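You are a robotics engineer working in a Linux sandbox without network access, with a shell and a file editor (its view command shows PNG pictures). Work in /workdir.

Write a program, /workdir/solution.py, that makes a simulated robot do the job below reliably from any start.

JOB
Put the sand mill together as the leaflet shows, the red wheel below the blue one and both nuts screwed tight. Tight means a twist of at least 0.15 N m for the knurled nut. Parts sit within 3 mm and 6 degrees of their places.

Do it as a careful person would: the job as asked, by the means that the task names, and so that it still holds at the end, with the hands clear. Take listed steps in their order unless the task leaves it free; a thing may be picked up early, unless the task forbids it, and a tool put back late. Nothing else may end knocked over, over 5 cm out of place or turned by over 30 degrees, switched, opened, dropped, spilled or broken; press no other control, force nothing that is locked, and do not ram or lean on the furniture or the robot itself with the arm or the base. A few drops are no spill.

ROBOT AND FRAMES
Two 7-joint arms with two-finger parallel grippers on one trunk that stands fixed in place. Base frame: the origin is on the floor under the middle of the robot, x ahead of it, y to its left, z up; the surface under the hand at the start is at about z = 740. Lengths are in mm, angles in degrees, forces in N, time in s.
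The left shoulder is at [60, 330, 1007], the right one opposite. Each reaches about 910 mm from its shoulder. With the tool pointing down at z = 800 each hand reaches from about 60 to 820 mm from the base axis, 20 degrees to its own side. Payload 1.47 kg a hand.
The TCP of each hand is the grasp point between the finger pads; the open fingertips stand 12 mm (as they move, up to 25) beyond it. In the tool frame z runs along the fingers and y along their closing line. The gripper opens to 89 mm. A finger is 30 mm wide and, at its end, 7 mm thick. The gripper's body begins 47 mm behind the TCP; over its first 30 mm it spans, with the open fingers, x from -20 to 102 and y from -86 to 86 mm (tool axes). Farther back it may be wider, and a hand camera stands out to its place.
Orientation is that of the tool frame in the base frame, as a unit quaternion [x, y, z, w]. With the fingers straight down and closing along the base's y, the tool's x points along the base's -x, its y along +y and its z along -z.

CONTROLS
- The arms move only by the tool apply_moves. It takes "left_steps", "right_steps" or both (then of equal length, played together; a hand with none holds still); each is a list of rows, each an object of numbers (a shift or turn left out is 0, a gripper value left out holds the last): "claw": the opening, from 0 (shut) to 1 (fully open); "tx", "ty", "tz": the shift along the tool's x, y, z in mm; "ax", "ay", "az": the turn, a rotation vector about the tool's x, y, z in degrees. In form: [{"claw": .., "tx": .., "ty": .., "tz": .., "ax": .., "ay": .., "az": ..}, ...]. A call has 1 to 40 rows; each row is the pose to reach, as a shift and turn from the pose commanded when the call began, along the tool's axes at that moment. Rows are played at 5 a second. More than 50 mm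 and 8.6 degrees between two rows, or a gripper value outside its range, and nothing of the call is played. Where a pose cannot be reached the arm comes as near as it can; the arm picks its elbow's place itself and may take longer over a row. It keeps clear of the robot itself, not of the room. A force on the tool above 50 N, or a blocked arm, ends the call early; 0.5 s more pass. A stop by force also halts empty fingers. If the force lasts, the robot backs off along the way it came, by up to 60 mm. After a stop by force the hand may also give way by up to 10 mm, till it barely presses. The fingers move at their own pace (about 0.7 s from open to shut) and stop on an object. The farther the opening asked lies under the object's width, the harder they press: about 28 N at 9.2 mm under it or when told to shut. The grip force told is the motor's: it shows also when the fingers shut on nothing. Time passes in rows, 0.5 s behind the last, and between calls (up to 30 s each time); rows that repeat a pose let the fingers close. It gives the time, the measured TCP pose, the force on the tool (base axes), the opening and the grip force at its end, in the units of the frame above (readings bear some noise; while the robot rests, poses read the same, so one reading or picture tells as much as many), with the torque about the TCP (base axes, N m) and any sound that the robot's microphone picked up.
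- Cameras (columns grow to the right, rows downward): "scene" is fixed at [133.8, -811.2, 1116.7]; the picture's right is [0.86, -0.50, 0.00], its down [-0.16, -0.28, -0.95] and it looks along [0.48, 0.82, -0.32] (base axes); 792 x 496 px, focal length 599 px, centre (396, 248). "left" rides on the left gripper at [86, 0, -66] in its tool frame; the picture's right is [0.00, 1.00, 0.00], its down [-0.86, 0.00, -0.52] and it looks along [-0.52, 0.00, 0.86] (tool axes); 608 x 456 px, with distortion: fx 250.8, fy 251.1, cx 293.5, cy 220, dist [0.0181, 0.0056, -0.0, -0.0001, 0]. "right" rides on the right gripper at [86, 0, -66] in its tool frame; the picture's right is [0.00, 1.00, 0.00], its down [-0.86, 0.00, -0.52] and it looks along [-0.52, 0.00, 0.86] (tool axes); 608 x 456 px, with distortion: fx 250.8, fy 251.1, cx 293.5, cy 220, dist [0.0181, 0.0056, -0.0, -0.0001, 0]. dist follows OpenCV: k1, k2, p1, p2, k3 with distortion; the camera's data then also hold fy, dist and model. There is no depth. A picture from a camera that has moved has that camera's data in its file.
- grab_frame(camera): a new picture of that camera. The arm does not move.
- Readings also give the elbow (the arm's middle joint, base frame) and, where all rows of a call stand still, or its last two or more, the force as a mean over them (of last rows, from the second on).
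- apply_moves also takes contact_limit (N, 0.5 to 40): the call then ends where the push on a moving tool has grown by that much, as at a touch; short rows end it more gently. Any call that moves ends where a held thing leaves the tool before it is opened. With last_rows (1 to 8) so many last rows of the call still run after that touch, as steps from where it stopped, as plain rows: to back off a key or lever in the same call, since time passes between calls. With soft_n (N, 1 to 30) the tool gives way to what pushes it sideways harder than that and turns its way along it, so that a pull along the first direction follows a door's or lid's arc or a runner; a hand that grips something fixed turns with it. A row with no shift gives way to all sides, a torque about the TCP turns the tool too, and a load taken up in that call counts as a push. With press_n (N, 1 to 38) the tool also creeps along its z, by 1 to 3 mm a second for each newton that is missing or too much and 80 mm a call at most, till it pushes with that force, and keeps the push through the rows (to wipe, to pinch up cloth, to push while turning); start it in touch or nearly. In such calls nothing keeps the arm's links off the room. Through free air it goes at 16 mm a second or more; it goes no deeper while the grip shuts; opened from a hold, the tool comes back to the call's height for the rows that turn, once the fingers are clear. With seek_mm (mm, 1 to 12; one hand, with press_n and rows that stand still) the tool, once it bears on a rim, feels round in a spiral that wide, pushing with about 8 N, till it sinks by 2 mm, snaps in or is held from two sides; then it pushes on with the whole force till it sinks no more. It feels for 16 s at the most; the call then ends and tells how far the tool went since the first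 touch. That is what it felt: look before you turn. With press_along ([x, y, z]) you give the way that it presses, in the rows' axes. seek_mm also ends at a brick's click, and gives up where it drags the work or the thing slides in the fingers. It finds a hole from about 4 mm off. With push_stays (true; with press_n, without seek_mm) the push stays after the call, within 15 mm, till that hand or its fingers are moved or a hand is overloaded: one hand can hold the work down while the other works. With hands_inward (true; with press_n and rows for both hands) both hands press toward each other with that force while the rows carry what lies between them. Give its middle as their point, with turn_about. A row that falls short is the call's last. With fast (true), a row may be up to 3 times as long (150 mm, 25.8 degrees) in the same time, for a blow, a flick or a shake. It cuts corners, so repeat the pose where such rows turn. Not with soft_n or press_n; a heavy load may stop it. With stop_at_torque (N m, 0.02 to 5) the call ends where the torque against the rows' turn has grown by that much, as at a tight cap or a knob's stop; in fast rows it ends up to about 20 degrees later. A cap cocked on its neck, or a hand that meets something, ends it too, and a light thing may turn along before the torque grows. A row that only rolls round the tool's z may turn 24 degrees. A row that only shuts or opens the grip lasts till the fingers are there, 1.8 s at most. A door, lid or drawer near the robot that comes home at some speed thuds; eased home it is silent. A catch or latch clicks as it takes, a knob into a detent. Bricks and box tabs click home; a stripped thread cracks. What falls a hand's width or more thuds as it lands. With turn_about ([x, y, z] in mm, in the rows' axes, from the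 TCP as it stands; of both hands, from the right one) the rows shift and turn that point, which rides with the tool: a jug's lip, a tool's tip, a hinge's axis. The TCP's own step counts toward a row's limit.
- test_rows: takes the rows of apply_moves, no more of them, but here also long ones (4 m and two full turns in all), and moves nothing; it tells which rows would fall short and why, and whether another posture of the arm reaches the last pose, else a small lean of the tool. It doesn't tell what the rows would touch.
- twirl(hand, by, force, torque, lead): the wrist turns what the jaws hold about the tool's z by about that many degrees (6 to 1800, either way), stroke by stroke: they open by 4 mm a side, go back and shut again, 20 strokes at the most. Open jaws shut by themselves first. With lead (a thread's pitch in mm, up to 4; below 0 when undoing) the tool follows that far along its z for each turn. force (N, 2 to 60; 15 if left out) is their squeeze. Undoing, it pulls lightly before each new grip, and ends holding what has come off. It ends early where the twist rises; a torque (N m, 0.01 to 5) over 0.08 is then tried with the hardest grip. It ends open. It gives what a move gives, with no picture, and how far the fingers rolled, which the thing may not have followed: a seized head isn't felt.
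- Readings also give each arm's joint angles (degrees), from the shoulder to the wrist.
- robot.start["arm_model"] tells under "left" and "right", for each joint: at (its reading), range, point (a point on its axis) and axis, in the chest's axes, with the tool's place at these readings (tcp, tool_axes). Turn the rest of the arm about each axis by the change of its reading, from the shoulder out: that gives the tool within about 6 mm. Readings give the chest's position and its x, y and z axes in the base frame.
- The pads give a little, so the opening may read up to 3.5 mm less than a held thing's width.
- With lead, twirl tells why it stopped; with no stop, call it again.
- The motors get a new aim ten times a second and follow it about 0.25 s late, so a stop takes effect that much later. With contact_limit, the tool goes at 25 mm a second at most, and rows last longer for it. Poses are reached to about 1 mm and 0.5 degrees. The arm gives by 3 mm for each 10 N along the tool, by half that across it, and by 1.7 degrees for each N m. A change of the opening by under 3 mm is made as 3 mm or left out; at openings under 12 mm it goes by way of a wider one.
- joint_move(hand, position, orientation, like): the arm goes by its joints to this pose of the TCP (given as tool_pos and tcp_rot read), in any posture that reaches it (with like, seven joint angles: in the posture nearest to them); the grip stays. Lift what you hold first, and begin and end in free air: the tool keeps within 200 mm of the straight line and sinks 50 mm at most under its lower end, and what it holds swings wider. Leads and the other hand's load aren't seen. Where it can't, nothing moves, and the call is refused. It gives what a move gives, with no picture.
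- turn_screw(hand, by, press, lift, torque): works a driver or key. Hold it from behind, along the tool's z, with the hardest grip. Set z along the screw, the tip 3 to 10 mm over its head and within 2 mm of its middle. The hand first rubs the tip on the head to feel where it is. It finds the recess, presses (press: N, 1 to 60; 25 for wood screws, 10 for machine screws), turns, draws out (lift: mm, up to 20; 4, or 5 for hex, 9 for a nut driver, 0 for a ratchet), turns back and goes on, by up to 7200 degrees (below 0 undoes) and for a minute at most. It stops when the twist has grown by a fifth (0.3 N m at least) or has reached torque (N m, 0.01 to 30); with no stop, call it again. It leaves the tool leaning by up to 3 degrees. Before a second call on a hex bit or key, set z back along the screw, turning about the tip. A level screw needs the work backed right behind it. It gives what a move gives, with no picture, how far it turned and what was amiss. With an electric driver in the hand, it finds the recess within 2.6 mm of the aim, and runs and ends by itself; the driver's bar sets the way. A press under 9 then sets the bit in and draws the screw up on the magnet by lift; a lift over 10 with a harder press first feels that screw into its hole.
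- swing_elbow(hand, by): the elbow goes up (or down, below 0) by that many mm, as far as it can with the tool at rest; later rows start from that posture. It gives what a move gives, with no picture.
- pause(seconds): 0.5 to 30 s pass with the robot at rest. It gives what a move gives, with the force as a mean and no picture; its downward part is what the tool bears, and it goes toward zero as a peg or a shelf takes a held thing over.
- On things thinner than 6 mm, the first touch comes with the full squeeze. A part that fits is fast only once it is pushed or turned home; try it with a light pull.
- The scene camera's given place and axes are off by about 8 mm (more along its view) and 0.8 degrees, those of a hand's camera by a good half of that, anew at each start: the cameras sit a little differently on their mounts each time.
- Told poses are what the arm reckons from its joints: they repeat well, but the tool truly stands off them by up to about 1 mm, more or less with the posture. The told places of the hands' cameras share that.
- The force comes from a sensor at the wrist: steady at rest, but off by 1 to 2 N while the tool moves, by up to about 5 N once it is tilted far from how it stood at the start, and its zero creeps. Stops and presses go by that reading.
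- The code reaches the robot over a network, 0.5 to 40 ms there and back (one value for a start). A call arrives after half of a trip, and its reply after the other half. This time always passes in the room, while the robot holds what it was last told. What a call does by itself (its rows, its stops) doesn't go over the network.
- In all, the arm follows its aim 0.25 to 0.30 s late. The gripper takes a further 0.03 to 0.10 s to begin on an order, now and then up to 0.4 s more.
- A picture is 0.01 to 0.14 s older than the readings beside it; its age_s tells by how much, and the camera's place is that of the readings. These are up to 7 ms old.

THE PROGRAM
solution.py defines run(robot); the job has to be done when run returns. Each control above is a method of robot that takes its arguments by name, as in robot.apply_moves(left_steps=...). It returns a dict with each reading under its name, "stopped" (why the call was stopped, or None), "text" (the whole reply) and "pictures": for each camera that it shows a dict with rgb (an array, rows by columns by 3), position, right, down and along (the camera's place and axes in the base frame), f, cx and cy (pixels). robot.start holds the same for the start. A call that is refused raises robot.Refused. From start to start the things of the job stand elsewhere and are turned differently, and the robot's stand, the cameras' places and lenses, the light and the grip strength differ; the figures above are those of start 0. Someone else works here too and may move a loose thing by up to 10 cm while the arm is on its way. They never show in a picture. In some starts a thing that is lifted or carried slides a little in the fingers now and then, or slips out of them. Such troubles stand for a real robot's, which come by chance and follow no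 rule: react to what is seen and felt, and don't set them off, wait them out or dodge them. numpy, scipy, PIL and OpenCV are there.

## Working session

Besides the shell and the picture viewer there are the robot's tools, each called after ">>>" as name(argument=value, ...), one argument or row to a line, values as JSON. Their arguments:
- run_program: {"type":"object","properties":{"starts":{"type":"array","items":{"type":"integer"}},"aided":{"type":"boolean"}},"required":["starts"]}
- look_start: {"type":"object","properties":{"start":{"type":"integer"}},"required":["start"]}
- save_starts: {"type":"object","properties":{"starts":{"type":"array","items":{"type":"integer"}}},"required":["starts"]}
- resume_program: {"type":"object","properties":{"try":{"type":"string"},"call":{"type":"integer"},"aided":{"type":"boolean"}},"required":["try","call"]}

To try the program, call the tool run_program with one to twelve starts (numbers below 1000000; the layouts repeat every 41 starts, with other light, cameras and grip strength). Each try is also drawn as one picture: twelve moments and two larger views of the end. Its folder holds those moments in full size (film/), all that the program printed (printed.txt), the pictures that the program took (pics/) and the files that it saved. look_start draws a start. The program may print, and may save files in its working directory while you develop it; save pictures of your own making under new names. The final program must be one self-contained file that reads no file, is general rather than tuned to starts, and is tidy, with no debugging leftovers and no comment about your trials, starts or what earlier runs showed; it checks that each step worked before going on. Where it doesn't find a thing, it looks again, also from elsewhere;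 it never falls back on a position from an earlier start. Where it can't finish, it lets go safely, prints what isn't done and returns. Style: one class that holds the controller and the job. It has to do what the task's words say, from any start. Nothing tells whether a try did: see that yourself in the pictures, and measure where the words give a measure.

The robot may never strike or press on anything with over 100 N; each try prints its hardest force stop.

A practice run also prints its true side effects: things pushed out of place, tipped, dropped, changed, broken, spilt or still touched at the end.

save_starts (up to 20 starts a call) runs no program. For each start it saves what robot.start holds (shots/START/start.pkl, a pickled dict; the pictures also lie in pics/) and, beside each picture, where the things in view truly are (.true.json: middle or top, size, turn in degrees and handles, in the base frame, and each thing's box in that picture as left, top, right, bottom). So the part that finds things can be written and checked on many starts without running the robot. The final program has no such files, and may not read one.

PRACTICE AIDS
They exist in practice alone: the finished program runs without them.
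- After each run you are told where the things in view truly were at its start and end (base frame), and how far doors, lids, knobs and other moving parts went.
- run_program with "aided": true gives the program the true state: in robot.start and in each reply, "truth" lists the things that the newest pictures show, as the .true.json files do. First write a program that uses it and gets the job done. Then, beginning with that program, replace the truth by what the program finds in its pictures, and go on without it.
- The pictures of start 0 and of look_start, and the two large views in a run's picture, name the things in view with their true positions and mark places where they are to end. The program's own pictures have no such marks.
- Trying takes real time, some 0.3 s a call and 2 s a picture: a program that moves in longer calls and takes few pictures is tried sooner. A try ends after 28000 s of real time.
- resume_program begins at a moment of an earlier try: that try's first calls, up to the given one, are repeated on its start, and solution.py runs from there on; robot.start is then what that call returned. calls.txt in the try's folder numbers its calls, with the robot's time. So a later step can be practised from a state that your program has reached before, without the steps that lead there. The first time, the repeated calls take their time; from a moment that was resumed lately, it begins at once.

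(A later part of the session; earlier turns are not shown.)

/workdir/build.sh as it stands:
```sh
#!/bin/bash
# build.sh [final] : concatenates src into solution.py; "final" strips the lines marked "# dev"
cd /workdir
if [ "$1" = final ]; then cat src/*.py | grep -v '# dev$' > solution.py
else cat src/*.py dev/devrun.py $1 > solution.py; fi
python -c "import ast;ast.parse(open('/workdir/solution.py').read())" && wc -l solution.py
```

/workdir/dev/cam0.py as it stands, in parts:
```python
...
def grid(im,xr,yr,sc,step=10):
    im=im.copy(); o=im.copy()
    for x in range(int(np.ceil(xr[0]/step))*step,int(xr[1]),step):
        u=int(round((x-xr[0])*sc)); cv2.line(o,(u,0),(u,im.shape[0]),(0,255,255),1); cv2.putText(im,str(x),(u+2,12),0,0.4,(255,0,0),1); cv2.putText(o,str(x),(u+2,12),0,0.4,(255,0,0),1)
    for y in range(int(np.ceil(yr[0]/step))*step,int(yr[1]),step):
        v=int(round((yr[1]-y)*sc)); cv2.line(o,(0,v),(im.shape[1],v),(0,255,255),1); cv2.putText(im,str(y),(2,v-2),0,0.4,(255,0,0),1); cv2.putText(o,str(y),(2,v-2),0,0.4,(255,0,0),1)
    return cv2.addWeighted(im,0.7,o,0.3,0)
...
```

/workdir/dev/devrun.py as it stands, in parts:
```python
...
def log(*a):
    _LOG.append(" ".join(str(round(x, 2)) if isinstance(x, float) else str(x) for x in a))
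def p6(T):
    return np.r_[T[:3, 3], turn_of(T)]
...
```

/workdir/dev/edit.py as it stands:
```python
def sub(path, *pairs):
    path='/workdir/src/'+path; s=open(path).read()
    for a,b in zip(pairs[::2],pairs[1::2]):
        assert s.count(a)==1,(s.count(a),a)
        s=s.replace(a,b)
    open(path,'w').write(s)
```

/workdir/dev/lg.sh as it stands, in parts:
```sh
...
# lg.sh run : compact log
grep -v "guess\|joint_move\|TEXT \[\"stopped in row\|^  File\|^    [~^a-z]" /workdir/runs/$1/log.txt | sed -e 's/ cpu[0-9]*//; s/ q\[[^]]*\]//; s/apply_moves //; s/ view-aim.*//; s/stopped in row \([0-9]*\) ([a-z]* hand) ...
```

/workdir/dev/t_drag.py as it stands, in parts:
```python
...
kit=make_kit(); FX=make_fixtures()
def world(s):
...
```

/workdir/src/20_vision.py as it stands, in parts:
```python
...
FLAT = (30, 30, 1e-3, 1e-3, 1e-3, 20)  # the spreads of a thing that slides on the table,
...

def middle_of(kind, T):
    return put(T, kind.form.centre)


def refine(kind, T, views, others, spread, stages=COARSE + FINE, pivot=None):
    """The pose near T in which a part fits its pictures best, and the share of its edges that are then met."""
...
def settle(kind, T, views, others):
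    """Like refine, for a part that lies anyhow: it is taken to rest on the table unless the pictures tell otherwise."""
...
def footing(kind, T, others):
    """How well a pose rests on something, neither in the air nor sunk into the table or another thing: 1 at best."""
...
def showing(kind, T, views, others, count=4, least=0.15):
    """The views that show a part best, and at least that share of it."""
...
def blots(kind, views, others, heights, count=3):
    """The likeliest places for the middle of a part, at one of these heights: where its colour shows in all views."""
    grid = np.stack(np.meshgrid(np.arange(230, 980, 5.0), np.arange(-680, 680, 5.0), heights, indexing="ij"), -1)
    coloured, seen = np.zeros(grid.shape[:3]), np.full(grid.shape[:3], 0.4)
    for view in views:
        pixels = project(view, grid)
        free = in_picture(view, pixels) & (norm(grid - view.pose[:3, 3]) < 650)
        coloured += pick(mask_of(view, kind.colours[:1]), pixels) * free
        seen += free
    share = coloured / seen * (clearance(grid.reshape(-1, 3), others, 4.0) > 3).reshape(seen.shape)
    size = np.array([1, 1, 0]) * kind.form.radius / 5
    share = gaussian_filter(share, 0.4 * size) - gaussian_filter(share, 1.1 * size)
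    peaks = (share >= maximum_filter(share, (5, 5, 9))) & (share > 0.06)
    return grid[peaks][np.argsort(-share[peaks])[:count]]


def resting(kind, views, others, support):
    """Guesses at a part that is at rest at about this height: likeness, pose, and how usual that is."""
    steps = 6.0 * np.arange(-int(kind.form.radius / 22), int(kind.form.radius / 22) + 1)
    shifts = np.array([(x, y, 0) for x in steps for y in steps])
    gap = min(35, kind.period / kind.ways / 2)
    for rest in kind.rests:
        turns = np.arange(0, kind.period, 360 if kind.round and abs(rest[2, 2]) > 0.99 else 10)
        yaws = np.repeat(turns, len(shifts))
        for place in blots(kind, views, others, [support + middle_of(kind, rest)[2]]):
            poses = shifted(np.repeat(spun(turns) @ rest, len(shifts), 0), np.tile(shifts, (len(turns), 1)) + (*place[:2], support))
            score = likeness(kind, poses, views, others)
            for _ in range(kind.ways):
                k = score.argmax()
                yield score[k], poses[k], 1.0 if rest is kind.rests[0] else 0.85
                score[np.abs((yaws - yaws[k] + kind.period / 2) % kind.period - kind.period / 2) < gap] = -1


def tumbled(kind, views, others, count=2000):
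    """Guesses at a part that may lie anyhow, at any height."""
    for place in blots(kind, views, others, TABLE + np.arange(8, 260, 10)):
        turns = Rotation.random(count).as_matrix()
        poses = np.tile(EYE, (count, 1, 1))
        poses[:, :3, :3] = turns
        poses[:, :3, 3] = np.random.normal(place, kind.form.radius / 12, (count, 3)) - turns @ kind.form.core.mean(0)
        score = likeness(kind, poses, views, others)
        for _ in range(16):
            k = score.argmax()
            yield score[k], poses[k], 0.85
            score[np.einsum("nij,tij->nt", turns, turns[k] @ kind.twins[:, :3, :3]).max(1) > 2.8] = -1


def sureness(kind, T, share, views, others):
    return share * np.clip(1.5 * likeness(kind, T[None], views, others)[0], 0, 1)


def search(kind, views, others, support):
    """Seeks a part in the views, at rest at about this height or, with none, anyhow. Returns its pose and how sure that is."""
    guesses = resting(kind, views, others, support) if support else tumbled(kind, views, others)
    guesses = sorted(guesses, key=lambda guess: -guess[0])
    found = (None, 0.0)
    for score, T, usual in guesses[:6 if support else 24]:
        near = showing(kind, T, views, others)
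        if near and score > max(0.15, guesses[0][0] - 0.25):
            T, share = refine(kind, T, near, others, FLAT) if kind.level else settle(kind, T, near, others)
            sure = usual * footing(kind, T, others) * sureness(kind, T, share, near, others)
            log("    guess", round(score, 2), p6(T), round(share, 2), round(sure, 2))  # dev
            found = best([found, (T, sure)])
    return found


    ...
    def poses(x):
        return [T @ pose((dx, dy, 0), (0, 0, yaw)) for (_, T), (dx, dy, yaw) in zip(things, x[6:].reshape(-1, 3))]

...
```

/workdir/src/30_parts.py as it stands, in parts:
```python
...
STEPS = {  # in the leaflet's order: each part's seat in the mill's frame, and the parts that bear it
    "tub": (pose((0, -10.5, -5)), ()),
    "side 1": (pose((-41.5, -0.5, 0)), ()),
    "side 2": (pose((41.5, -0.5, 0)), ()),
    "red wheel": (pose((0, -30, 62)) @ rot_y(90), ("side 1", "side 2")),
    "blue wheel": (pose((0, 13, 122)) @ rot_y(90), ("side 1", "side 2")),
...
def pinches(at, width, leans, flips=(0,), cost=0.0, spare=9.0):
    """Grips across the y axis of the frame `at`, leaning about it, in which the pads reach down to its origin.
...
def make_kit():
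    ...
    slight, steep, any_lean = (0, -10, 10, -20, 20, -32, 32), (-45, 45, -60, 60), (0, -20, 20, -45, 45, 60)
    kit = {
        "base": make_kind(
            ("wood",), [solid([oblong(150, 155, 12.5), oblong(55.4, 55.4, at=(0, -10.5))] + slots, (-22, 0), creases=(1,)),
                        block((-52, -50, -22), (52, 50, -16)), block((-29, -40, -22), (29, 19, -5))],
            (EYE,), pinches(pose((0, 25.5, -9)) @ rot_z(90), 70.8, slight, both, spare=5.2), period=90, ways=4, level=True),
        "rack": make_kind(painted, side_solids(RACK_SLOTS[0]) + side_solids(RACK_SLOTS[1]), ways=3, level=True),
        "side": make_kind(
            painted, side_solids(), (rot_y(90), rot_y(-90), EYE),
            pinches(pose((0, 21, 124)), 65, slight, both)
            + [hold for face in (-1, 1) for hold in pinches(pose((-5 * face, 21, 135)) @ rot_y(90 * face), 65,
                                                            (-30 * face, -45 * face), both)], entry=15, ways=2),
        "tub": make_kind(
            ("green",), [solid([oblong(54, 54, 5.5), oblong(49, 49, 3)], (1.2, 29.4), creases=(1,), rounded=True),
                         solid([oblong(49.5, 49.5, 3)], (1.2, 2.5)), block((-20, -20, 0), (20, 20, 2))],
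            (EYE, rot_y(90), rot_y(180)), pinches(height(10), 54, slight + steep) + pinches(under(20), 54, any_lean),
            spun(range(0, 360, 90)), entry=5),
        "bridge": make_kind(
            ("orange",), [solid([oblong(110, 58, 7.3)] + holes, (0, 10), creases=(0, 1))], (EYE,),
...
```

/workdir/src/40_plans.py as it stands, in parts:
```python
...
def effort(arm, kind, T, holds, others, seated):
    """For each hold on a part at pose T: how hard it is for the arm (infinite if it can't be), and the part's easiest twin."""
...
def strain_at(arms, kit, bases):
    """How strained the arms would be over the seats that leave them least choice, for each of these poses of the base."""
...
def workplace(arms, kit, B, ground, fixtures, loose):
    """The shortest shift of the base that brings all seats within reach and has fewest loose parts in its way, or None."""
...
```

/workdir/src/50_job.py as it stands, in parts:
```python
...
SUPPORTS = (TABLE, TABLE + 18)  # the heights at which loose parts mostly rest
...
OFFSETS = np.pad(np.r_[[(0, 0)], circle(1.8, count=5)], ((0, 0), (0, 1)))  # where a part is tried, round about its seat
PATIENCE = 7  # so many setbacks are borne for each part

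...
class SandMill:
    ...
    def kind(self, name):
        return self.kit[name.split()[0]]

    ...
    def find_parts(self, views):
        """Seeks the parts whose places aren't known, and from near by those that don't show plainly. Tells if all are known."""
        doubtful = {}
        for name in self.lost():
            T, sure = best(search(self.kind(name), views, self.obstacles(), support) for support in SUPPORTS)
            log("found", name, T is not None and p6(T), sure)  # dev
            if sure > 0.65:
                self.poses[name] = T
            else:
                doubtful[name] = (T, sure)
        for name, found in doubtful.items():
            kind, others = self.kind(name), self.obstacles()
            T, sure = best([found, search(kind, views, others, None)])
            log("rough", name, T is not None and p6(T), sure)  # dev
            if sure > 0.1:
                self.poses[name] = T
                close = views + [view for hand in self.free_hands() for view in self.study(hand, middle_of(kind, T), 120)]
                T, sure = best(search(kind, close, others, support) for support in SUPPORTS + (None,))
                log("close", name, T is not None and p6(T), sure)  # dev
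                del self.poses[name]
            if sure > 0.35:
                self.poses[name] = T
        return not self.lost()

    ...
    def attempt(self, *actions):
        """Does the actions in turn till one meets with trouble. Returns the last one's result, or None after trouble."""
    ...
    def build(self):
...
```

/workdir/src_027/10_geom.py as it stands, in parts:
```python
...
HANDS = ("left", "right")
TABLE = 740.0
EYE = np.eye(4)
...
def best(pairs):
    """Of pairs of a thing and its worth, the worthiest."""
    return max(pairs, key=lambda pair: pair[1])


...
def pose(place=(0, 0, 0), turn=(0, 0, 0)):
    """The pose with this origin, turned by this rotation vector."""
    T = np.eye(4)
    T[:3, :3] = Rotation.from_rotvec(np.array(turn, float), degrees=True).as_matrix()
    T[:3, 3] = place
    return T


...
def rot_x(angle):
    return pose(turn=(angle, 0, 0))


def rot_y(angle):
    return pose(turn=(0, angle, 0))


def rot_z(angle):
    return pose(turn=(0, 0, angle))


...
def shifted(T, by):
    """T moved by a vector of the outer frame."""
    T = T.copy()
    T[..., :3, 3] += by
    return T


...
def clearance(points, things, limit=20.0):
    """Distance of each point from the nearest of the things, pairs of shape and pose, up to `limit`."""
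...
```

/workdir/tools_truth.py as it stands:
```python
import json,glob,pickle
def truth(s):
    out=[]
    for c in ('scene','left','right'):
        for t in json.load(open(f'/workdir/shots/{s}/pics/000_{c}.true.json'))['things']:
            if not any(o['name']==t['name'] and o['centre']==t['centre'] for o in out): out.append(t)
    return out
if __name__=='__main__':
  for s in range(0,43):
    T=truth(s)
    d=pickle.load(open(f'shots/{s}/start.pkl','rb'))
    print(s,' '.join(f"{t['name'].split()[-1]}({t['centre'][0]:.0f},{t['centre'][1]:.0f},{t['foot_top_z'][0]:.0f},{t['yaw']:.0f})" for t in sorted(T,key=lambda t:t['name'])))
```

```bash
cd /workdir/dev && cat t_drag.py | head -30; cat > t_one.py <<'E'
from t_drag import *
s=int(sys.argv[1]); name=sys.argv[2].replace('_',' ')
P,fx,arms,ground=world(s); B=P['base']
if strain_at(arms,kit,B[None])[0]>=1:
    sh=workplace(arms,kit,B,ground,fx,[(kit[n.split()[0]].form,T) for n,T in P.items() if n!='base']); B=P['base']=shifted(B,sh); print(sh)
for n in STEPS:
    if n==name: break
    P[n]=B@STEPS[n][0]
k=kit[name.split()[0]]; O=fx+[(kit[m.split()[0]].form,T) for m,T in P.items() if m!=name]
print(p6(B),p6(P[name]),{n:np.round(T[:2,3]) for n,T in P.items()})
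for h in HANDS:
    for T,seated in ((P[name],False),(B@STEPS[name][0],True)): print(h,seated,effort(arms[h],k,T,k.holds,O,seated)[0].round(1))
E
python t_one.py 2 nut_1
```

```text
from lib import *
from tools_truth import truth
kit=make_kit(); FX=make_fixtures()
def world(s):
    TR=truth(s); b=[t for t in TR if 'base' in t['name']][0]; B=pose((*b['centre'][:2],762),(0,0,b['yaw']))
    S=min((t['centre'] for t in TR if t['name']=='mill side'),key=lambda c:c[1]); R=pose((S[0],S[1],762))
    P={'base':B,'side 1':R@RACK_SLOTS[0],'side 2':R@RACK_SLOTS[1]}; w=['red wheel','blue wheel']; n=['nut 1','nut 2']
    for t in TR:
        k=t['name'].split()[-1]
        if k in('base','side','leaflet'): continue
        name=w.pop(0) if k=='wheel' else n.pop(0) if k=='nut' else k; kind=kit[name.split()[0]]
        T=rot_z(t['yaw'])@(kind.rests[1] if k=='funnel' and t['tilt']>30 else kind.rests[0]); P[name]=shifted(T,np.array(t['centre'])-middle_of(kind,T)); P[name][2,3]+=max(0,740-put(P[name],kind.form.edges[:,:3])[:,2].min())
    fx=[(f,R) for f in FX]+[(shape(solid([[(-4, 0), (200, 0), (200, 270), (152, 270)]], (-215,215), rot_x(90))),pose((S[0]+165,0,740)))]
    st=pickle.load(open(f'/workdir/shots/{s}/start.pkl','rb')); arms={h:make_arm(st,h) for h in HANDS}
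    ground=cv2.convexHull(np.vstack([put(T,f.cloud)[:,:2] for f,T in fx+[(kit[n.split()[0]].form,T) for n,T in P.items()]]).astype(np.float32))
    return P,fx,arms,ground
if __name__=='__main__':
  for s in range(41):
    P,fx,arms,ground=world(s); B=P['base']; t0=time.time(); st=strain_at(arms,kit,B[None])[0]
    if st>0.3:
        loose={n:(kit[n.split()[0]].form,T) for n,T in P.items() if n!='base'}
        sh=workplace(arms,kit,B,ground,fx,list(loose.values()))
        if sh is None: print(s,'NONE'); continue
        way=[n for n,t in loose.items() if clearance(lane(kit['base'],B,sh),[t]).min()<6]
        h=plan(arms,kit['base'],B,None,[shifted(B,sh)],fx+[t for n,t in loose.items() if n not in way],None,0)
        print(s,round(st,2),sh,int(norm(sh)),way,h and (h.hand,round(h.effort,1),int(angle_between(h.hold.tool[:3,2],-UP))),round(time.time()-t0,1))
[-129.  -15.   -0.]
[590.   0. 762.   0.   0. -85.] [ 548.  -30.  740.   -0.   -0. -152.] {'base': array([590.,   0.]), 'side 1': array([586.,  41.]), 'side 2': array([593., -41.]), 'tub': array([580.,  -1.]), 'red wheel': array([560.,  -3.]), 'blue wheel': array([603.,   1.]), 'bridge': array([607.,   2.]), 'funnel': array([ 759., -222.]), 'sieve': array([ 751., -375.]), 'nut 1': array([548., -30.]), 'nut 2': array([469., -75.])}
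left False [inf inf inf inf inf inf inf inf inf inf inf inf inf inf inf inf inf inf inf]
left True [1.1 inf inf inf inf inf inf inf inf inf inf inf inf inf inf inf inf inf inf]
right False [inf inf inf inf inf inf inf inf inf inf inf inf inf inf inf inf inf inf inf]
right True [inf inf inf inf inf inf inf inf inf inf inf inf inf inf inf inf inf inf inf]
```

```bash
cd /workdir && cat > dev/x_side.py <<'E'
DROP=("side 1","side 2")
_dm=dev_main
def dev_main(m):
    for n in list(STEPS)[3:]: pass
    missing=m.missing
    m.missing=lambda: [n for n in missing() if n in ("tub","side 1","side 2")]
    m.inspect=lambda: None
    _dm(m)
E
cat dev/x_drop.py dev/x_side.py > dev/x_tmp.py && ./build.sh dev/x_tmp.py
```

```text
1867 solution.py
```

>>> run_program(
  starts=[4,5,8,11,24,30],
)

```text
start 4: the program ran to its end; ended at 1720 s after 697 calls; force stops 0; side effects: none; picture: runs/030_start4/film.png
truly, at the start (base frame, mm): mill base middle [496.0, 91.0, 751.0], turned -59.0 degrees; catch tub middle [366.0, -78.0, 755.0], turned 63.0 degrees; mill side middle [542.0, 365.0, 847.0], turned -90.0 degrees; mill side middle [542.0, 295.0, 847.0], turned -90.0 degrees; paddle wheel middle [311.0, 225.0, 768.0], turned -140.0 degrees; paddle wheel middle [412.0, 448.0, 768.0], turned -142.0 degrees; mill bridge middle [470.0, -110.0, 763.0], turned -87.0 degrees; mill funnel middle [595.0, -91.0, 771.0], turned 80.0 degrees; mill sieve middle [314.0, 95.0, 750.0], turned 24.0 degrees; knurled nut middle [641.0, 71.0, 746.0], turned -24.0 degrees; knurled nut middle [540.0, -297.0, 746.0], turned 157.0 degrees; leaflet middle [783.0, 24.0, 873.0], turned -89.0 degrees
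truly, at the end (base frame, mm): mill base middle [496.0, 91.0, 751.0], turned -59.0 degrees; catch tub middle [487.0, 85.0, 772.0], turned 31.0 degrees; mill side middle [684.0, 243.0, 793.0], turned -64.0 degrees; mill side middle [474.0, 126.0, 847.0], turned -59.0 degrees; paddle wheel middle [311.0, 225.0, 768.0], turned -140.0 degrees; paddle wheel middle [412.0, 448.0, 768.0], turned -142.0 degrees; mill bridge middle [470.0, -110.0, 763.0], turned -87.0 degrees; mill funnel middle [595.0, -91.0, 771.0], turned 80.0 degrees; mill sieve middle [314.0, 95.0, 750.0], turned 24.0 degrees; knurled nut middle [641.0, 71.0, 746.0], turned -24.0 degrees; knurled nut middle [540.0, -297.0, 746.0], turned 157.0 degrees
DROP side 1 [539. 224. 946.] Setback: the side 1 fell
Setback: the side 1 can't be found
DROP side 2 [ 567.  175. 1141.] Setback: the side 2 fell
Setback: the side 2 can't be found
Setback: the side 2 can't be found
Setback: the side 2 can't be found
Setback: the side 2 can't be found
Setback: the side 2 can't be found
Setback: the side 2 can't be found
Not in place: side 2
t 1719.6 cpu 591 pics 264

start 5: the program ran to its end; ended at 685 s after 270 calls; force stops 0; side effects: none; picture: runs/030_start5/film.png
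truly, at the start (base frame, mm): mill base middle [464.0, 119.0, 751.0], turned -91.0 degrees; catch tub middle [392.0, -154.0, 755.0], turned 7.0 degrees; mill side middle [542.0, 315.0, 847.0], turned -90.0 degrees; mill side middle [542.0, 245.0, 847.0], turned -90.0 degrees; paddle wheel middle [305.0, 369.0, 768.0], turned -87.0 degrees; paddle wheel middle [411.0, 290.0, 779.0], turned -90.0 degrees; mill bridge middle [470.0, -160.0, 763.0], turned -87.0 degrees; mill funnel middle [592.0, -35.0, 771.0], turned 26.0 degrees; mill sieve middle [378.0, -371.0, 750.0], turned 126.0 degrees; knurled nut middle [323.0, -238.0, 746.0], turned -44.0 degrees; knurled nut middle [395.0, -21.0, 746.0], turned 153.0 degrees
truly, at the end (base frame, mm): mill base middle [467.0, 121.0, 751.0], turned -91.0 degrees; catch tub middle [457.0, 121.0, 772.0], turned 178.0 degrees; mill side middle [542.0, 315.0, 847.0], turned -90.0 degrees; mill side middle [598.0, 84.0, 746.0], turned 147.0 degrees; paddle wheel middle [305.0, 369.0, 768.0], turned -87.0 degrees; paddle wheel middle [411.0, 290.0, 779.0], turned -90.0 degrees; mill bridge middle [470.0, -160.0, 763.0], turned -87.0 degrees; mill funnel middle [627.0, -159.0, 759.0], turned 65.0 degrees; mill sieve middle [378.0, -371.0, 750.0], turned 126.0 degrees; knurled nut middle [323.0, -238.0, 746.0], turned -44.0 degrees; knurled nut middle [395.0, -21.0, 746.0], turned 153.0 degrees
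DROP side 1 [532. 207. 947.] Setback: the side 1 fell
Setback: the side 1 fell
Setback: no hand could bring the side 1 to its place
Setback: no hand could bring the side 1 to its place
Setback: the side 1 fell
Setback: no hand could bring the side 1 to its place
Setback: no hand could bring the side 1 to its place
Not in place: side 1, side 2
t 684.6 cpu 173 pics 88

start 8: the program ran to its end; ended at 350 s after 172 calls; force stops 0; side effects: none; picture: runs/030_start8/film.png
truly, at the start (base frame, mm): mill base middle [572.0, 65.0, 751.0], turned -169.0 degrees; catch tub middle [445.0, -178.0, 755.0], turned 110.0 degrees; mill side middle [642.0, 265.0, 847.0], turned -90.0 degrees; mill side middle [642.0, 195.0, 847.0], turned -90.0 degrees; paddle wheel middle [401.0, 8.0, 768.0], turned 48.0 degrees; paddle wheel middle [406.0, 330.0, 772.0], turned 70.0 degrees; mill bridge middle [564.0, -245.0, 763.0], turned -90.0 degrees; mill funnel middle [789.0, -294.0, 771.0], turned -89.0 degrees; mill sieve middle [557.0, -101.0, 750.0], turned -22.0 degrees; knurled nut middle [416.0, -372.0, 746.0], turned -109.0 degrees; knurled nut middle [659.0, -401.0, 746.0], turned 160.0 degrees
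truly, at the end (base frame, mm): mill base middle [574.0, 64.0, 751.0], turned -169.0 degrees; catch tub middle [573.0, 74.0, 772.0], turned 101.0 degrees; mill side middle [534.0, 57.0, 847.0], turned -169.0 degrees; mill side middle [615.0, 73.0, 847.0], turned -169.0 degrees; paddle wheel middle [401.0, 8.0, 768.0], turned 48.0 degrees; paddle wheel middle [406.0, 330.0, 772.0], turned 70.0 degrees; mill bridge middle [564.0, -245.0, 763.0], turned -90.0 degrees; mill funnel middle [789.0, -294.0, 771.0], turned -89.0 degrees; mill sieve middle [557.0, -101.0, 750.0], turned -22.0 degrees; knurled nut middle [416.0, -372.0, 746.0], turned -109.0 degrees; knurled nut middle [659.0, -401.0, 746.0], turned 160.0 degrees
DROP side 1 [640. 106. 946.] DROP side 2 [ 604.  125. 1097.] Setback: the side 2 fell
The sand mill is built, and both nuts are tight.
t 349.5 cpu 74 pics 51

start 11: the program ran to its end; ended at 362 s after 194 calls; force stops 0; side effects: none; picture: runs/030_start11/film.png
truly, at the start (base frame, mm): mill base middle [555.0, 79.0, 751.0], turned -90.0 degrees; catch tub middle [645.0, -87.0, 755.0], turned -27.0 degrees; mill side middle [592.0, 315.0, 847.0], turned -90.0 degrees; mill side middle [592.0, 245.0, 847.0], turned -90.0 degrees; paddle wheel middle [421.0, 395.0, 768.0], turned -179.0 degrees; paddle wheel middle [344.0, -22.0, 768.0], turned -49.0 degrees; mill bridge middle [520.0, -160.0, 763.0], turned -87.0 degrees; mill funnel middle [385.0, -236.0, 771.0], turned -45.0 degrees; mill sieve middle [399.0, -395.0, 750.0], turned -166.0 degrees; knurled nut middle [375.0, -121.0, 746.0], turned 87.0 degrees; knurled nut middle [563.0, -57.0, 746.0], turned 8.0 degrees
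truly, at the end (base frame, mm): mill base middle [551.0, 82.0, 751.0], turned -90.0 degrees; catch tub middle [540.0, 83.0, 772.0], turned -90.0 degrees; mill side middle [550.0, 40.0, 847.0], turned -90.0 degrees; mill side middle [550.0, 123.0, 847.0], turned -90.0 degrees; paddle wheel middle [421.0, 395.0, 768.0], turned -179.0 degrees; paddle wheel middle [344.0, -22.0, 768.0], turned -49.0 degrees; mill bridge middle [520.0, -160.0, 763.0], turned -87.0 degrees; mill funnel middle [385.0, -236.0, 771.0], turned -45.0 degrees; mill sieve middle [399.0, -395.0, 750.0], turned -166.0 degrees; knurled nut middle [375.0, -121.0, 746.0], turned 87.0 degrees; knurled nut middle [563.0, -57.0, 746.0], turned 8.0 degrees
DROP side 1 [604. 212. 945.] Setback: the side 1 fell
DROP side 2 [615. 261. 946.] Setback: the side 2 fell
The sand mill is built, and both nuts are tight.
t 362.2 cpu 69 pics 59

start 24: the program ran to its end; ended at 728 s after 304 calls; force stops 0; side effects: none; picture: runs/030_start24/film.png
truly, at the start (base frame, mm): mill base middle [576.0, -13.0, 751.0], turned -5.0 degrees; catch tub middle [590.0, -352.0, 755.0], turned -177.0 degrees; mill side middle [542.0, 215.0, 847.0], turned -90.0 degrees; mill side middle [542.0, 145.0, 847.0], turned -90.0 degrees; paddle wheel middle [389.0, -105.0, 768.0], turned -82.0 degrees; paddle wheel middle [345.0, 91.0, 768.0], turned -156.0 degrees; mill bridge middle [473.0, -258.0, 763.0], turned -91.0 degrees; mill funnel middle [575.0, -259.0, 771.0], turned -161.0 degrees; mill sieve middle [332.0, -351.0, 750.0], turned 23.0 degrees; knurled nut middle [422.0, -8.0, 746.0], turned -128.0 degrees; knurled nut middle [342.0, -465.0, 746.0], turned -3.0 degrees
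truly, at the end (base frame, mm): mill base middle [575.0, -14.0, 751.0], turned -6.0 degrees; catch tub middle [573.0, -25.0, 772.0], turned 84.0 degrees; mill side middle [623.0, 35.0, 768.0], turned -166.0 degrees; mill side middle [533.0, -11.0, 847.0], turned -6.0 degrees; paddle wheel middle [389.0, -105.0, 768.0], turned -82.0 degrees; paddle wheel middle [345.0, 91.0, 768.0], turned -156.0 degrees; mill bridge middle [473.0, -258.0, 763.0], turned -91.0 degrees; mill funnel middle [575.0, -259.0, 771.0], turned -161.0 degrees; mill sieve middle [332.0, -351.0, 750.0], turned 23.0 degrees; knurled nut middle [422.0, -8.0, 746.0], turned -128.0 degrees; knurled nut middle [342.0, -465.0, 746.0], turned -3.0 degrees
DROP side 1 [555.  84. 946.] DROP side 2 [605. 121. 952.] Setback: the side 2 fell
Setback: no hand could bring the side 2 to its place
Setback: no hand could bring the side 2 to its place
Setback: no hand could bring the side 2 to its place
Setback: no hand could bring the side 2 to its place
Setback: no hand could bring the side 2 to its place
Setback: no hand could bring the side 2 to its place
Not in place: side 2
t 728.2 cpu 190 pics 95

start 30: the program ran to its end; ended at 232 s after 126 calls; force stops 0; side effects: none; picture: runs/030_start30/film.png
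truly, at the start (base frame, mm): mill base middle [528.0, 54.0, 751.0], turned 35.0 degrees; catch tub middle [368.0, -147.0, 755.0], turned 36.0 degrees; mill side middle [542.0, 265.0, 847.0], turned -90.0 degrees; mill side middle [542.0, 195.0, 847.0], turned -90.0 degrees; paddle wheel middle [338.0, 82.0, 768.0], turned -41.0 degrees; paddle wheel middle [554.0, 327.0, 768.0], turned -178.0 degrees; mill bridge middle [471.0, -202.0, 763.0], turned -91.0 degrees; mill funnel middle [602.0, -173.0, 771.0], turned 173.0 degrees; mill sieve middle [380.0, -250.0, 750.0], turned -22.0 degrees; knurled nut middle [568.0, -368.0, 746.0], turned 87.0 degrees; knurled nut middle [631.0, -254.0, 746.0], turned -151.0 degrees
truly, at the end (base frame, mm): mill base middle [534.0, 54.0, 751.0], turned 35.0 degrees; catch tub middle [541.0, 45.0, 772.0], turned 35.0 degrees; mill side middle [569.0, 77.0, 847.0], turned 35.0 degrees; mill side middle [501.0, 29.0, 847.0], turned 35.0 degrees; paddle wheel middle [338.0, 82.0, 768.0], turned -41.0 degrees; paddle wheel middle [554.0, 327.0, 768.0], turned -178.0 degrees; mill bridge middle [471.0, -202.0, 763.0], turned -91.0 degrees; mill funnel middle [602.0, -173.0, 771.0], turned 173.0 degrees; mill sieve middle [380.0, -250.0, 750.0], turned -22.0 degrees; knurled nut middle [568.0, -368.0, 746.0], turned 87.0 degrees; knurled nut middle [631.0, -254.0, 746.0], turned -151.0 degrees
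DROP side 1 [551. 161. 946.] DROP side 2 [568. 204. 946.] The sand mill is built, and both nuts are tight.
t 232.2 cpu 45 pics 34
```

```bash
cd /workdir && for s in 4 5 24 8 11; do echo == $s; grep -nE "^found si|^rough |^close |^plan si|SETBACK|DROP |shove" runs/030_start$s/log.txt | sed 's/  */ /g; s/\(\.[0-9]\)[0-9]*/\1/g; s/\.[0-9] / /g' | awk '/DROP/{f=1} f' | cut -c1-125 | head -17; done
```

```text
== 4
187:DROP side 1
190:SETBACK the side 1 has slipped out of the fingers
233:found side 1 [517 221 755. 0. 0. -72.8] 0.6
258:rough side 1 [517 221 755. 0. 0. -72.8] 0.6
298:close side 1 [371. 602 963 -52 -26 -21.8] 0.1
336:found side 1 [517 221 755. 0. 0. -72.8] 0.4
361:rough side 1 [517 221 755. 0. 0. -72.8] 0.4
415:close side 1 [518 221 755. 0. 0. -72.8] 0.2
416:SETBACK the side 1 can't be found
459:found side 1 [517 221 755. 0. 0. -72.8] 0.6
484:rough side 1 [517 221 755. 0. 0. -72.8] 0.6
525:close side 1 [353 648 917 -9 -39 -99.2] 0.1
563:found side 1 [517 221 755. 0. 0. -72 ] 0.7
564:plan side 1 left 6 [ 537 227 900 -139 103 12.2] [ 491 136 907 -152 85 13.3] True
581:plan side 1 left 6 [ 538 227 900 140 -102 11.9] [492 136 907 152 -85 13.3] True
594:plan side 1 left 5 [ 535 224 940 140 -102 12.0] [491 137 908. 152 -85 13.1] True
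619:plan side 2 left 5 [ 562 364 905 -127 127 -0.0] [535 65 905 156 -88 0. ] True
== 5
194:DROP side 1
197:SETBACK the side 1 has slipped out of the fingers
244:found side 1 [558 197 764 63 79 -83.9] 0.8
245:plan side 1 right 15 [ 576 62 778 -111 -96 -13.4] [ 337 -103 889 117. 67 -67.5] False
258:plan side 1 right 13 [ 576 62 818 -111 -96 -13.3] [ 311. 3 889 -145 25 84.2] False
261:SETBACK the side 1 has slipped out of the fingers
308:found side 1 [567 181 760 62 81 -84.1] 0.9
309:shove side 1 left [ 43 -11 0. ] [568 104 807 -31 177 0. ]
319:SETBACK no hand could bring the side 1 to its place
364:found side 1 [586 177 757 64 78 -81.5] 0.8
365:shove side 1 left [ 43 -11 0. ] [587 100 800 -31 177 0. ]
375:SETBACK no hand could bring the side 1 to its place
418:found side 1 [603 174 746. 71 67 -71.6] 0.8
419:plan side 1 left 17 [ 616 38 765 -113 -107 -30.4] [325 16 889 145 25 -84.0] False
434:plan side 1 left 15 [ 616 36 806. -113 -108 -30.2] [ 310 3 890 -145 25 83.7] False
437:SETBACK the side 1 has slipped out of the fingers
489:found side 1 [566 170 762 64 81 -86.8] 0.8
== 24
196:DROP side 1
205:plan side 1 left 4 [ 535 11 945 -179 7 0.2] [535 10 929 178 -7 -0.3] True
229:plan side 2 left 5 [ 560 215 905 -127 127 0. ] [618 4 905 179 -7 0. ] True
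242:plan side 2 left 4 [ 562 215 945 -127 127 0.1] [618 4 906 179 -7 0.2] True
245:DROP side 2
248:SETBACK the side 2 has slipped out of the fingers
289:found side 2 [ 671 -104 769 -73 65 67.2] 0.4
306:rough side 2 [621 88 769 67 70 -67.7] 0.7
349:close side 2 [621 88 767 67 70 -67.6] 0.7
350:shove side 2 right [-11 -43 0. ] [628 11 797 137 115 -0. ]
359:SETBACK no hand could bring the side 2 to its place
403:found side 2 [620 83 768 69. 69 -68.3] 0.8
404:shove side 2 left [ 0. 45. 0.] [626 6 799 115 137 -0. ]
414:SETBACK no hand could bring the side 2 to its place
458:found side 2 [619 108 768 67 70 -66.9] 0.8
459:shove side 2 left [-11 43 0. ] [ 628 31 799 -115 137 0. ]
468:SETBACK no hand could bring the side 2 to its place
== 8
266:DROP side 1
275:plan side 1 left 4 [ 619 51 945 17 -178 -0.1] [ 619 51 929 17 -178 -2.1] True
307:plan side 2 left 5 [ 663 264 905 127 -127 0. ] [ 538 35 905 17 -179 0. ] True
320:plan side 2 left 4 [ 662 264 945 -127 127 0.0] [ 537 35 905 17 -178 -0 ] True
322:DROP side 2
325:SETBACK the side 2 has slipped out of the fingers
370:found side 2 [681 289 767 -22 -90 -1 ] 0.7
371:plan side 2 left 10 [556 347 773 14 146 -22.8] [ 519 31 896 -150 -15 -86.8] True
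385:plan side 2 left 8 [556 347 813 14 146 -22.9] [ 519 31 896 -150 -14 -86.8] True
== 11
197:DROP side 1
200:SETBACK the side 1 has slipped out of the fingers
240:found side 1 [586 211 760 -0 -0 -89.9] 0.6
241:plan side 1 left 5 [ 607 212 904 127 -127 0.2] [ 571 123 905 127 -127 0. ] True
255:plan side 1 left 5 [ 606 212 944 -127 127 0.0] [ 571 123 905 126 -127 0.1] True
280:plan side 2 left 5 [ 612 314 905 127 -127 -0.0] [ 570 40 905 127 -127 0. ] True
293:plan side 2 left 4 [ 612 314 945 127 -127 -0.1] [ 570 40 905 126 -127 0.1] True
296:DROP side 2
301:SETBACK the side 2 has slipped out of the fingers
347:found side 2 [631 217 767 71 68 -70.5] 0.7
348:plan side 2 right 15 [ 647 82 786 -112 -108 -30.7] [ 687 -247 889 81 96 -46.9] False
361:plan side 2 right 13 [ 647 81 826 -112 -108 -30.4] [ 687 -247 888 81 97 -46.9] False
374:plan side 2 right 5 [ 690 -266 898 115 137 -0. ] [570 40 905 127 127 -0. ] True
389:plan side 2 right 5 [ 690 -266 938 116 137 -0.1] [ 570 41 905 -127 -127 -0.1] True
```

```bash
cd /workdir && ls runs/030_start4/film runs/030_start24/film | head -40 | tr '\n' ' '
```

```text
runs/030_start24/film: 00_0s.png 01_29s.png 02_80s.png 03_109s.png 04_142s.png 05_180s.png 06_213s.png 07_283s.png 08_371s.png 09_471s.png 10_592s.png 11_728s.png  runs/030_start4/film: 00_0s.png 01_38s.png 02_101s.png 03_149s.png 04_222s.png 05_351s.png 06_543s.png 07_821s.png 08_1070s.png 09_1277s.png 10_1526s.png 11_1720s.png 
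```

```bash
cd /workdir && python - <<'E'
import cv2,numpy as np
ims=[cv2.imread(f) for f in ('runs/030_start4/film/11_1720s.png','runs/030_start24/film/11_728s.png','runs/030_start5/film/11_685s.png','runs/030_start4/film/05_351s.png')]
print([i.shape for i in ims if i is not None])
ims=[cv2.resize(i,(640,400)) if i is not None else np.zeros((400,640,3),np.uint8) for i in ims]
cv2.imwrite('v/a.png',np.vstack([np.hstack(ims[:2]),np.hstack(ims[2:])]))
E
sed -n '246,261p' runs/030_start5/log.txt | sed 's/  */ /g; s/\(\.[0-9]\)[0-9]*/\1/g; s/q\[[^]]*\]//; s/miss.*//' | cut -c1-150
```

```text
[(400, 640, 3), (400, 640, 3), (400, 640, 3), (400, 640, 3)]
 #104 222.8s cpu53 apply_moves r n2 pos[420.5, -130.0, 1070.0]  F[-0.4, -0.3, -0.2] M[0.0, -0.0, 0.0] w73.9/0.1 
 #105 224.9s cpu53 joint_move r n0 pos[589.1, 34.7, 823.9]  F[-1.1, -0.5, 0.0] M[0.0, -0.1, -0.1] w73.9/0.0 
 #106 look right v34 view-aim [ 0.4 0.1 -0.3] [-0.2 0.3 -0.0]
 follow 0.9 0.9 [-0.0 -0.0 -0.3]
 sight [-0.0 -0.0 -0.3] [-0.1 0.0 -0.0] 0.9
 #107 225.8s cpu53 apply_moves r n1 pos[588.8, 34.7, 824.2]  F[-1.0, -0.3, -0.1] M[0.0, -0.1, -0.0] w73.9/0.0 
 #108 230.2s cpu53 apply_moves r n19 {'contact_limit': 6} pos[576.3, 63.0, 778.4]  F[-0.9, -0.5, 0.0] M[0.0, -0.1, -0.0] w73.9/0.1 
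 #109 231.4s cpu53 apply_moves r n2 pos[576.4, 62.8, 778.5]  F[-0.9, -0.8, 0.3] M[0.0, -0.1, -0.1] w65.3/27.9 
 #110 232.8s cpu53 apply_moves r n4 pos[576.7, 63.0, 818.6]  F[-1.1, -0.4, -1.3] M[0.0, -0.1, -0.1] w65.3/28.3 
 #111 look right v35 view-aim [0.2 0.6 0.3 ] [-0.0 0.0 0.0]
 follow 0.8 0.8 [ 0.4 -0.0 0.6]
 grip [-0.0 0.0 -0.2 0.0 0.2 0.1] 0.8
plan side 1 right 13.2 [ 576.4 62.3 818.3 -111.2 -96.8 -13.3] [ 311. 3.6 889.2 -145.3 25.4 84.2] False
 #112 241.4s cpu60 joint_move r n0 pos[577.1, 62.7, 858.8]  F[-1.0, -0.2, 0.0] M[0.0, -0.1, -0.1] w54.1/0.0 stopped (right hand): the held thing left 
 TEXT ['stopped (right hand): the held thing left the tool; the commanded pose is now the measured one']
SETBACK the side 1 has slipped out of the fingers
```

View /workdir/v/a.png

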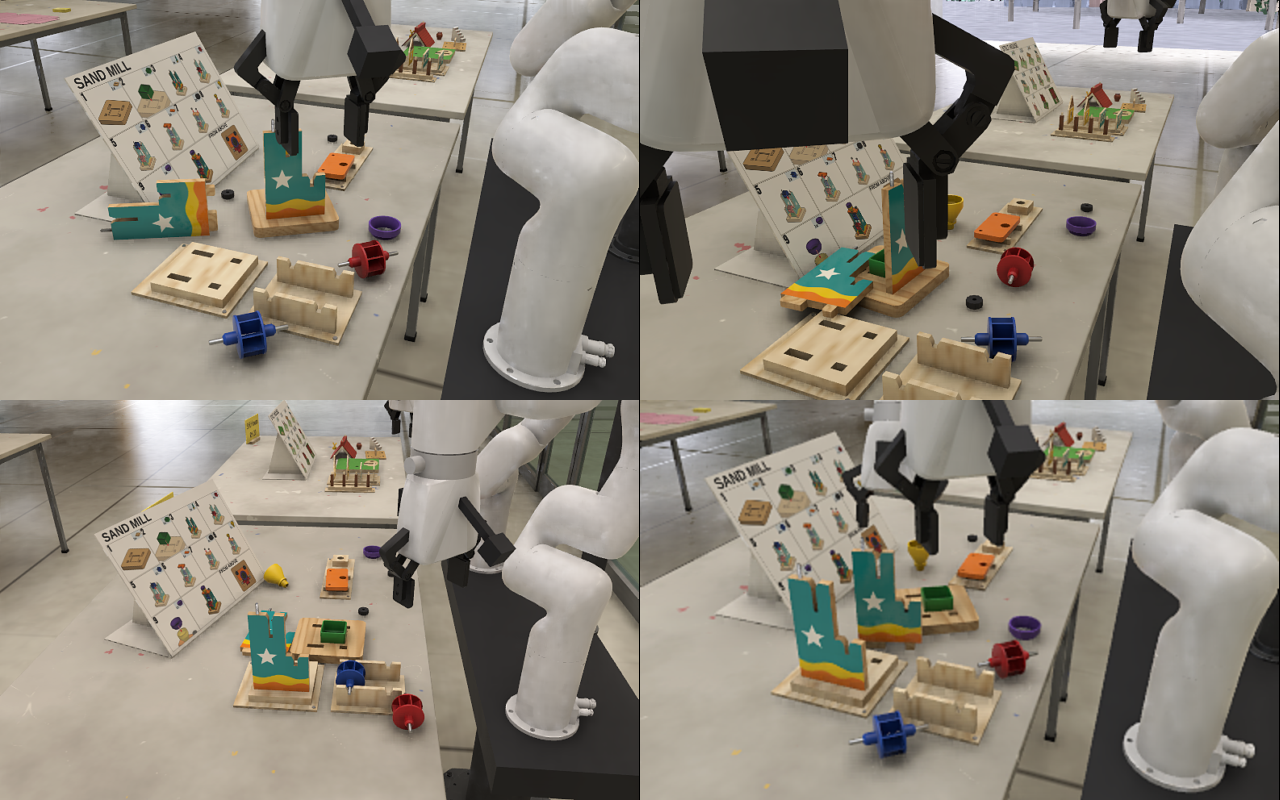

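```bash
cd /workdir && sed -n '215,298p' runs/030_start4/log.txt | grep -v "joint_move" | sed 's/  */ /g; s/\(\.[0-9][0-9]\)[0-9]*/\1/g; s/ view-aim.*//' | awk '!/guess/ || $NF>0.08' | cut -c1-110
```

```text
review sieve 4 0.96 0.96
review funnel 4 0.97 0.97
review nut 2 4 1.0 1.0
review nut 1 4 0.99 0.99
review bridge 4 0.93 0.93
review blue wheel 4 0.78 0.78
review red wheel 3 0.9 0.9
review side 2 4 0.92 0.92
review side 1 4 0.24 0.0
review tub 4 0.84 0.84
 guess 0.57 [517.84 221. 755. 0. 0. -72.86] 0.86 0.5
 guess 0.5 [542.83 234.31 755. 0. 0. 115.09] 0.31 0.12
 guess 0.63 [517.89 221.06 755. 0. 0. -72.83] 0.81 0.61
 guess 0.52 [ 515.01 214.93 774.53 -2.37 -1.32 -177.94] 0.3 0.11
found side 1 [517.89 221.06 755. 0. 0. -72.83] 0.61
rough side 1 [517.89 221.06 755. 0. 0. -72.83] 0.61
 #99 look left v33
 #102 look left v34
 #105 look left v35
 #109 look right v36
 #111 look right v37
 #114 look right v38
 guess 0.82 [323.51 735.76 945.86 57.41 -50.94 114.3 ] 0.34 0.15
 guess 0.79 [348.33 749.66 980.48 61.01 75.52 -83.88] 0.41 0.17
 guess 0.79 [ 329.4 725.48 1032.36 129.77 21.59 25.99] 0.24 0.09
 guess 0.79 [ 407.19 727.29 939.92 45.48 52.04 -153.39] 0.39 0.12
 guess 0.79 [ 386.28 679.03 1050.23 33.22 -145.35 3.62] 0.21 0.09
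 guess 0.77 [ 366.27 752.5 982.39 43.73 96.15 -139.04] 0.34 0.15
 guess 0.77 [375.64 603.61 989.83 -77.18 38.84 65.12] 0.33 0.14
 guess 0.77 [360.63 625.24 924.64 -31.87 53.97 137.86] 0.3 0.13
 guess 0.76 [316.78 750.98 972.35 56. 66.65 -57.89] 0.26 0.11
 guess 0.76 [371. 602.82 963.53 -52.63 -26.83 -21.86] 0.42 0.18
 guess 0.76 [327.84 702.14 926.8 33.08 -6.41 131.09] 0.26 0.11
 guess 0.76 [355.5 608.41 975.46 -39.55 86.81 103.09] 0.26 0.11
close side 1 [371. 602.82 963.53 -52.63 -26.83 -21.86] 0.18
```

```bash
cd /workdir && python - <<'E'
import sys; sys.path.insert(0,'dev')
from edit import sub
sub('20_vision.py',
'''    return grid[peaks][np.argsort(-share[peaks])[:count]]
''','''    places = grid[peaks][np.argsort(-share[peaks])]
    borne = np.minimum(clearance(places, others, 150.0), places[:, 2] - TABLE) < kind.form.radius + 20
    return places[borne][:count]
''',
'''def search(kind, views, others, support):
    """Seeks a part in the views, at rest at about this height or, with none, anyhow. Returns its pose and how sure that is."""
    guesses = resting(kind, views, others, support) if support else tumbled(kind, views, others)
    guesses = sorted(guesses, key=lambda guess: -guess[0])
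    found = (None, 0.0)
    for score, T, usual in guesses[:6 if support else 24]:
        near = showing(kind, T, views, others)
        if near and score > max(0.15, guesses[0][0] - 0.25):
            T, share = refine(kind, T, near, others, FLAT) if kind.level else settle(kind, T, near, others)
            sure = usual * footing(kind, T, others) * sureness(kind, T, share, near, others)
            log("    guess", round(score, 2), p6(T), round(share, 2), round(sure, 2))  # dev
            found = best([found, (T, sure)])
    return found
''','''def judge(kind, T, views, others, usual=UNUSUAL):
    """Follows up a guess at a part. Returns its pose and how sure that is."""
    near = showing(kind, T, views, others)
    if not near:
        return None, 0.0
    T, share = refine(kind, T, near, others, FLAT) if kind.level else settle(kind, T, near, others)
    sure = usual * footing(kind, T, others) * sureness(kind, T, share, near, others)
    log("    guess", p6(T), round(share, 2), round(sure, 2))  # dev
    return T, sure


def search(kind, views, others, support):
    """Seeks a part that is at rest at about this height or, with none, lies anyhow. Returns what judge does."""
    guesses = resting(kind, views, others, support) if support else tumbled(kind, views, others)
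    guesses = sorted(guesses, key=lambda guess: -guess[0])[:6 if support else 24]
    return best([(None, 0.0)] + [judge(kind, T, views, others, usual) for score, T, usual in guesses
                                 if score > max(0.15, guesses[0][0] - 0.25)])
''',
'1.0 if rest is kind.rests[0] else 0.85','1.0 if rest is kind.rests[0] else UNUSUAL',
'yield score[k], poses[k], 0.85','yield score[k], poses[k], UNUSUAL',
'''

def middle_of(kind, T):''','''UNUSUAL = 0.85  # the credit of a pose that isn't the part's usual rest


def middle_of(kind, T):''')
sub('50_job.py',
'''                T, sure = best(search(kind, close, others, support) for support in SUPPORTS + (None,))
''','''                T, sure = best([judge(kind, T, close, others)]
                               + [search(kind, close, others, support) for support in SUPPORTS + (None,)])
''','PATIENCE = 7 ','PATIENCE = 10 ')
sub('30_parts.py',
'''(rot_y(90), rot_y(-90), EYE),
            pinches(pose((0, 21, 124)), 65, slight, both)
''','''(rot_y(90), rot_y(-90), EYE, rot_x(-90)),
            pinches(pose((0, 21, 124)), 65, slight, both) + pinches(pose((0, 8, 134)) @ rot_z(90), 12, (-45,), both, 3.0)
''')
E
python dev/t_flip.py side | grep -v '^  '; cat dev/t_tumble.py; cat dev/t_scene.py | head -40
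```

```text
side [ 0. 90.  0.] [inf inf inf inf inf inf inf inf inf inf inf inf inf inf inf inf 1.4 1.4 2.4 inf inf inf inf inf]
side [  0. -90.   0.] [inf inf inf inf inf inf inf inf inf inf inf inf inf inf inf inf inf inf inf inf 1.4 1.4 inf 2.4]
side [0. 0. 0.] [0.6 0.6 0.7 0.7 0.7 0.7 0.9 0.9 0.9 0.9 1.4 1.4 1.4 1.4 5.3 5.3 3.3 3.3 2.  2.  3.3 3.3 2.  2. ]
side [-90.   0.   0.] [inf inf inf inf inf inf inf inf inf inf inf inf inf inf 5.3 5.4 inf inf inf inf inf inf inf inf]
from lib import *
kit=make_kit()
run,call,name,v0,v1=sys.argv[1],int(sys.argv[2]),sys.argv[3].replace('_',' '),int(sys.argv[4]),int(sys.argv[5])
d=load(run); s=d['snap'][call]; V=[d['view'](i) for i in range(v0,v1)]
P={n:T for n,T in s['poses'].items() if n!=name}; O=d['fixtures']+[(kit[n.split()[0]].form,T) for n,T in P.items()]; k=kit[name.split()[0]]
arms={h:make_arm(d['start'],h) for h in HANDS}
ims=[]
for sup in (TABLE,TABLE+18,None,None,None):
    t0=time.time(); T,sure=search(k,V,O,sup)
    if T is None: print(sup,None); continue
    print(sup,middle_of(k,T),'axis',T[:3,2],round(sure,2),f'{time.time()-t0:.0f}s')
    if sup is None:
        near=showing(k,T,V,O)
        ims+=[draw(v,[(k.form,T)],size=300,others=O) for v in (near*4)[:4]]
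        seat=P['base']@STEPS[name][0]
        leg=plan(arms,k,T,seat,[],O,None,0)
        if leg is None or leg.effort>16: leg=plan(arms,k,T,seat,table_stops(k,k.rests[:1],s['ground'],O),O,None,0)
        print('  plan',leg and (leg.hand,leg.effort,leg.seated,leg.hold.width))
tile(ims,'/workdir/v/a.png',4)
from lib import *
from tools_truth import truth
kit=make_kit()
def mill_of(d):
    m=SandMill.__new__(SandMill); m.kit=kit; m.fix={h:np.zeros(6) for h in HANDS}; m.poses={}; m.seated=[]; m.held=None; m.setbacks=0
    m.arms={h:make_arm(d['start'],h) for h in HANDS}; return m
if __name__=='__main__':
  for r in sys.argv[1:]:
    r=os.path.basename(r); s=int(r.split('start')[1]); d=load(r); V=[d['view'](i,np.zeros(6)) for i in range(10)]; m=mill_of(d); t0=time.time(); TR=truth(s%41)
    ok=m.find_scene(V)
    if not ok: print(r,'NO SCENE'); continue
    b=[t for t in TR if 'base' in t['name']][0]; B=m.poses['base']; sh=refine(kit['base'],B,showing(kit['base'],B,V,[]),[],FLAT,FINE)[1]
    out=f"{r} base {norm(B[:2,3]-b['centre'][:2]):.1f} {(yaw_of(B)-b['yaw']+180)%360-180:.1f} sh{sh:.2f}"
    studied=[]; m.study=lambda h,p,a: (studied.append(np.round(p)),[])[1]; m.find_parts(V); out+=f' studied{len(studied)//2}'
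    for n in STEPS:
        if n not in m.poses: out+=f' | {n} LOST'; continue
        c=middle_of(m.kind(n),m.poses[n]); e=min(norm(c-t['centre']) for t in TR if n.split()[-1 if 'wheel' in n else 0] in t['name'])
        if e>4: out+=f' | {n} off {e:.0f}'
    if 'nut 2' in m.poses and norm((m.poses['nut 1']-m.poses['nut 2'])[:3,3])<20: out+=' SAME NUT'
    print(out,f'{time.time()-t0:.0f}s',flush=True)
```

```bash
cd /workdir && awk '/DROP side 2/{f=1} f&&/ look /{print; if(++n==10)exit}' runs/030_start4/log.txt | sed -n '1p;10p' | cut -c1-30; cd dev; (python t_scene.py ../runs/028_start* ../runs/027_start{17,19,20,23}  > /tmp/a.txt &) ; c=$(awk '/DROP side 2/{f=1} f&&/ look /{print; exit}' ../runs/030_start4/log.txt); call=$(echo $c | sed 's/#\([0-9]*\).*/\1/'); v=$(echo $c | sed 's/.* v\([0-9]*\) .*/\1/'); python t_tumble.py 030_start4 $call side_2 $v $((v+10)); sleep 100; cat /tmp/a.txt
```

```text
  #266 look left v90 view-aim 
  #285 look right v99 view-aim
740.0 [677.66 241.1  793.5 ] axis [-0.89 -0.46  0.  ] 0.2 3s
758.0 [683.72 242.46 793.5 ] axis [0.9  0.44 0.  ] 0.36 2s
None [497.75 130.31 860.48] axis [0.1  0.08 0.99] 0.11 9s
  plan None
None [683.72 242.46 793.5 ] axis [0.9  0.44 0.  ] 0.36 9s
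  plan None
None [679.47 249.6  793.5 ] axis [ 0.82  0.58 -0.  ] 0.17 9s
  plan None
028_start21 base 1.0 0.4 sh0.92 studied0 22s
028_start30 base 0.8 -0.2 sh0.88 studied0 22s
028_start31 base 1.1 -0.1 sh0.93 studied0 21s
028_start32 base 0.2 -0.4 sh0.99 studied0 24s
028_start33 base 0.4 0.4 sh0.94 studied0 24s
```

```bash
cd /workdir && cat /tmp/a.txt | tail -7; grep -n "DROP side 2" -A4 runs/030_start4/log.txt | cut -c1-60; cat > dev/x_res.py <<'E'
RESUME=("030_start4",264)
def dev_main(m):
    missing=m.missing
    m.missing=lambda: [n for n in missing() if n in ("tub","side 1","side 2")]
    m.inspect=lambda: None
    if m.held: m.poses[m.held.name]=m.held.origin; m.held=None
    m.attempt(m.recover); m.build()
E
./build.sh dev/x_res.py
```

```text
028_start21 base 1.0 0.4 sh0.92 studied0 22s
028_start30 base 0.8 -0.2 sh0.88 studied0 22s
028_start31 base 1.1 -0.1 sh0.93 studied0 21s
028_start32 base 0.2 -0.4 sh0.99 studied0 24s
028_start33 base 0.4 0.4 sh0.94 studied0 24s
028_start35 base 0.4 0.4 sh0.97 studied0 28s
634:DROP side 2
635-  #262 563.4s cpu146 apply_moves l n2  pos[566.5, 174.5,
636-     TEXT ['heard: thud'] miss[-0.01 -0.16 -0.2 ][0.09 0
637-  #263 564.5s cpu146 apply_moves l n2  pos[566.5, 174.5,
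638-SETBACK the side 2 has slipped out of the fingers
1851 solution.py
```

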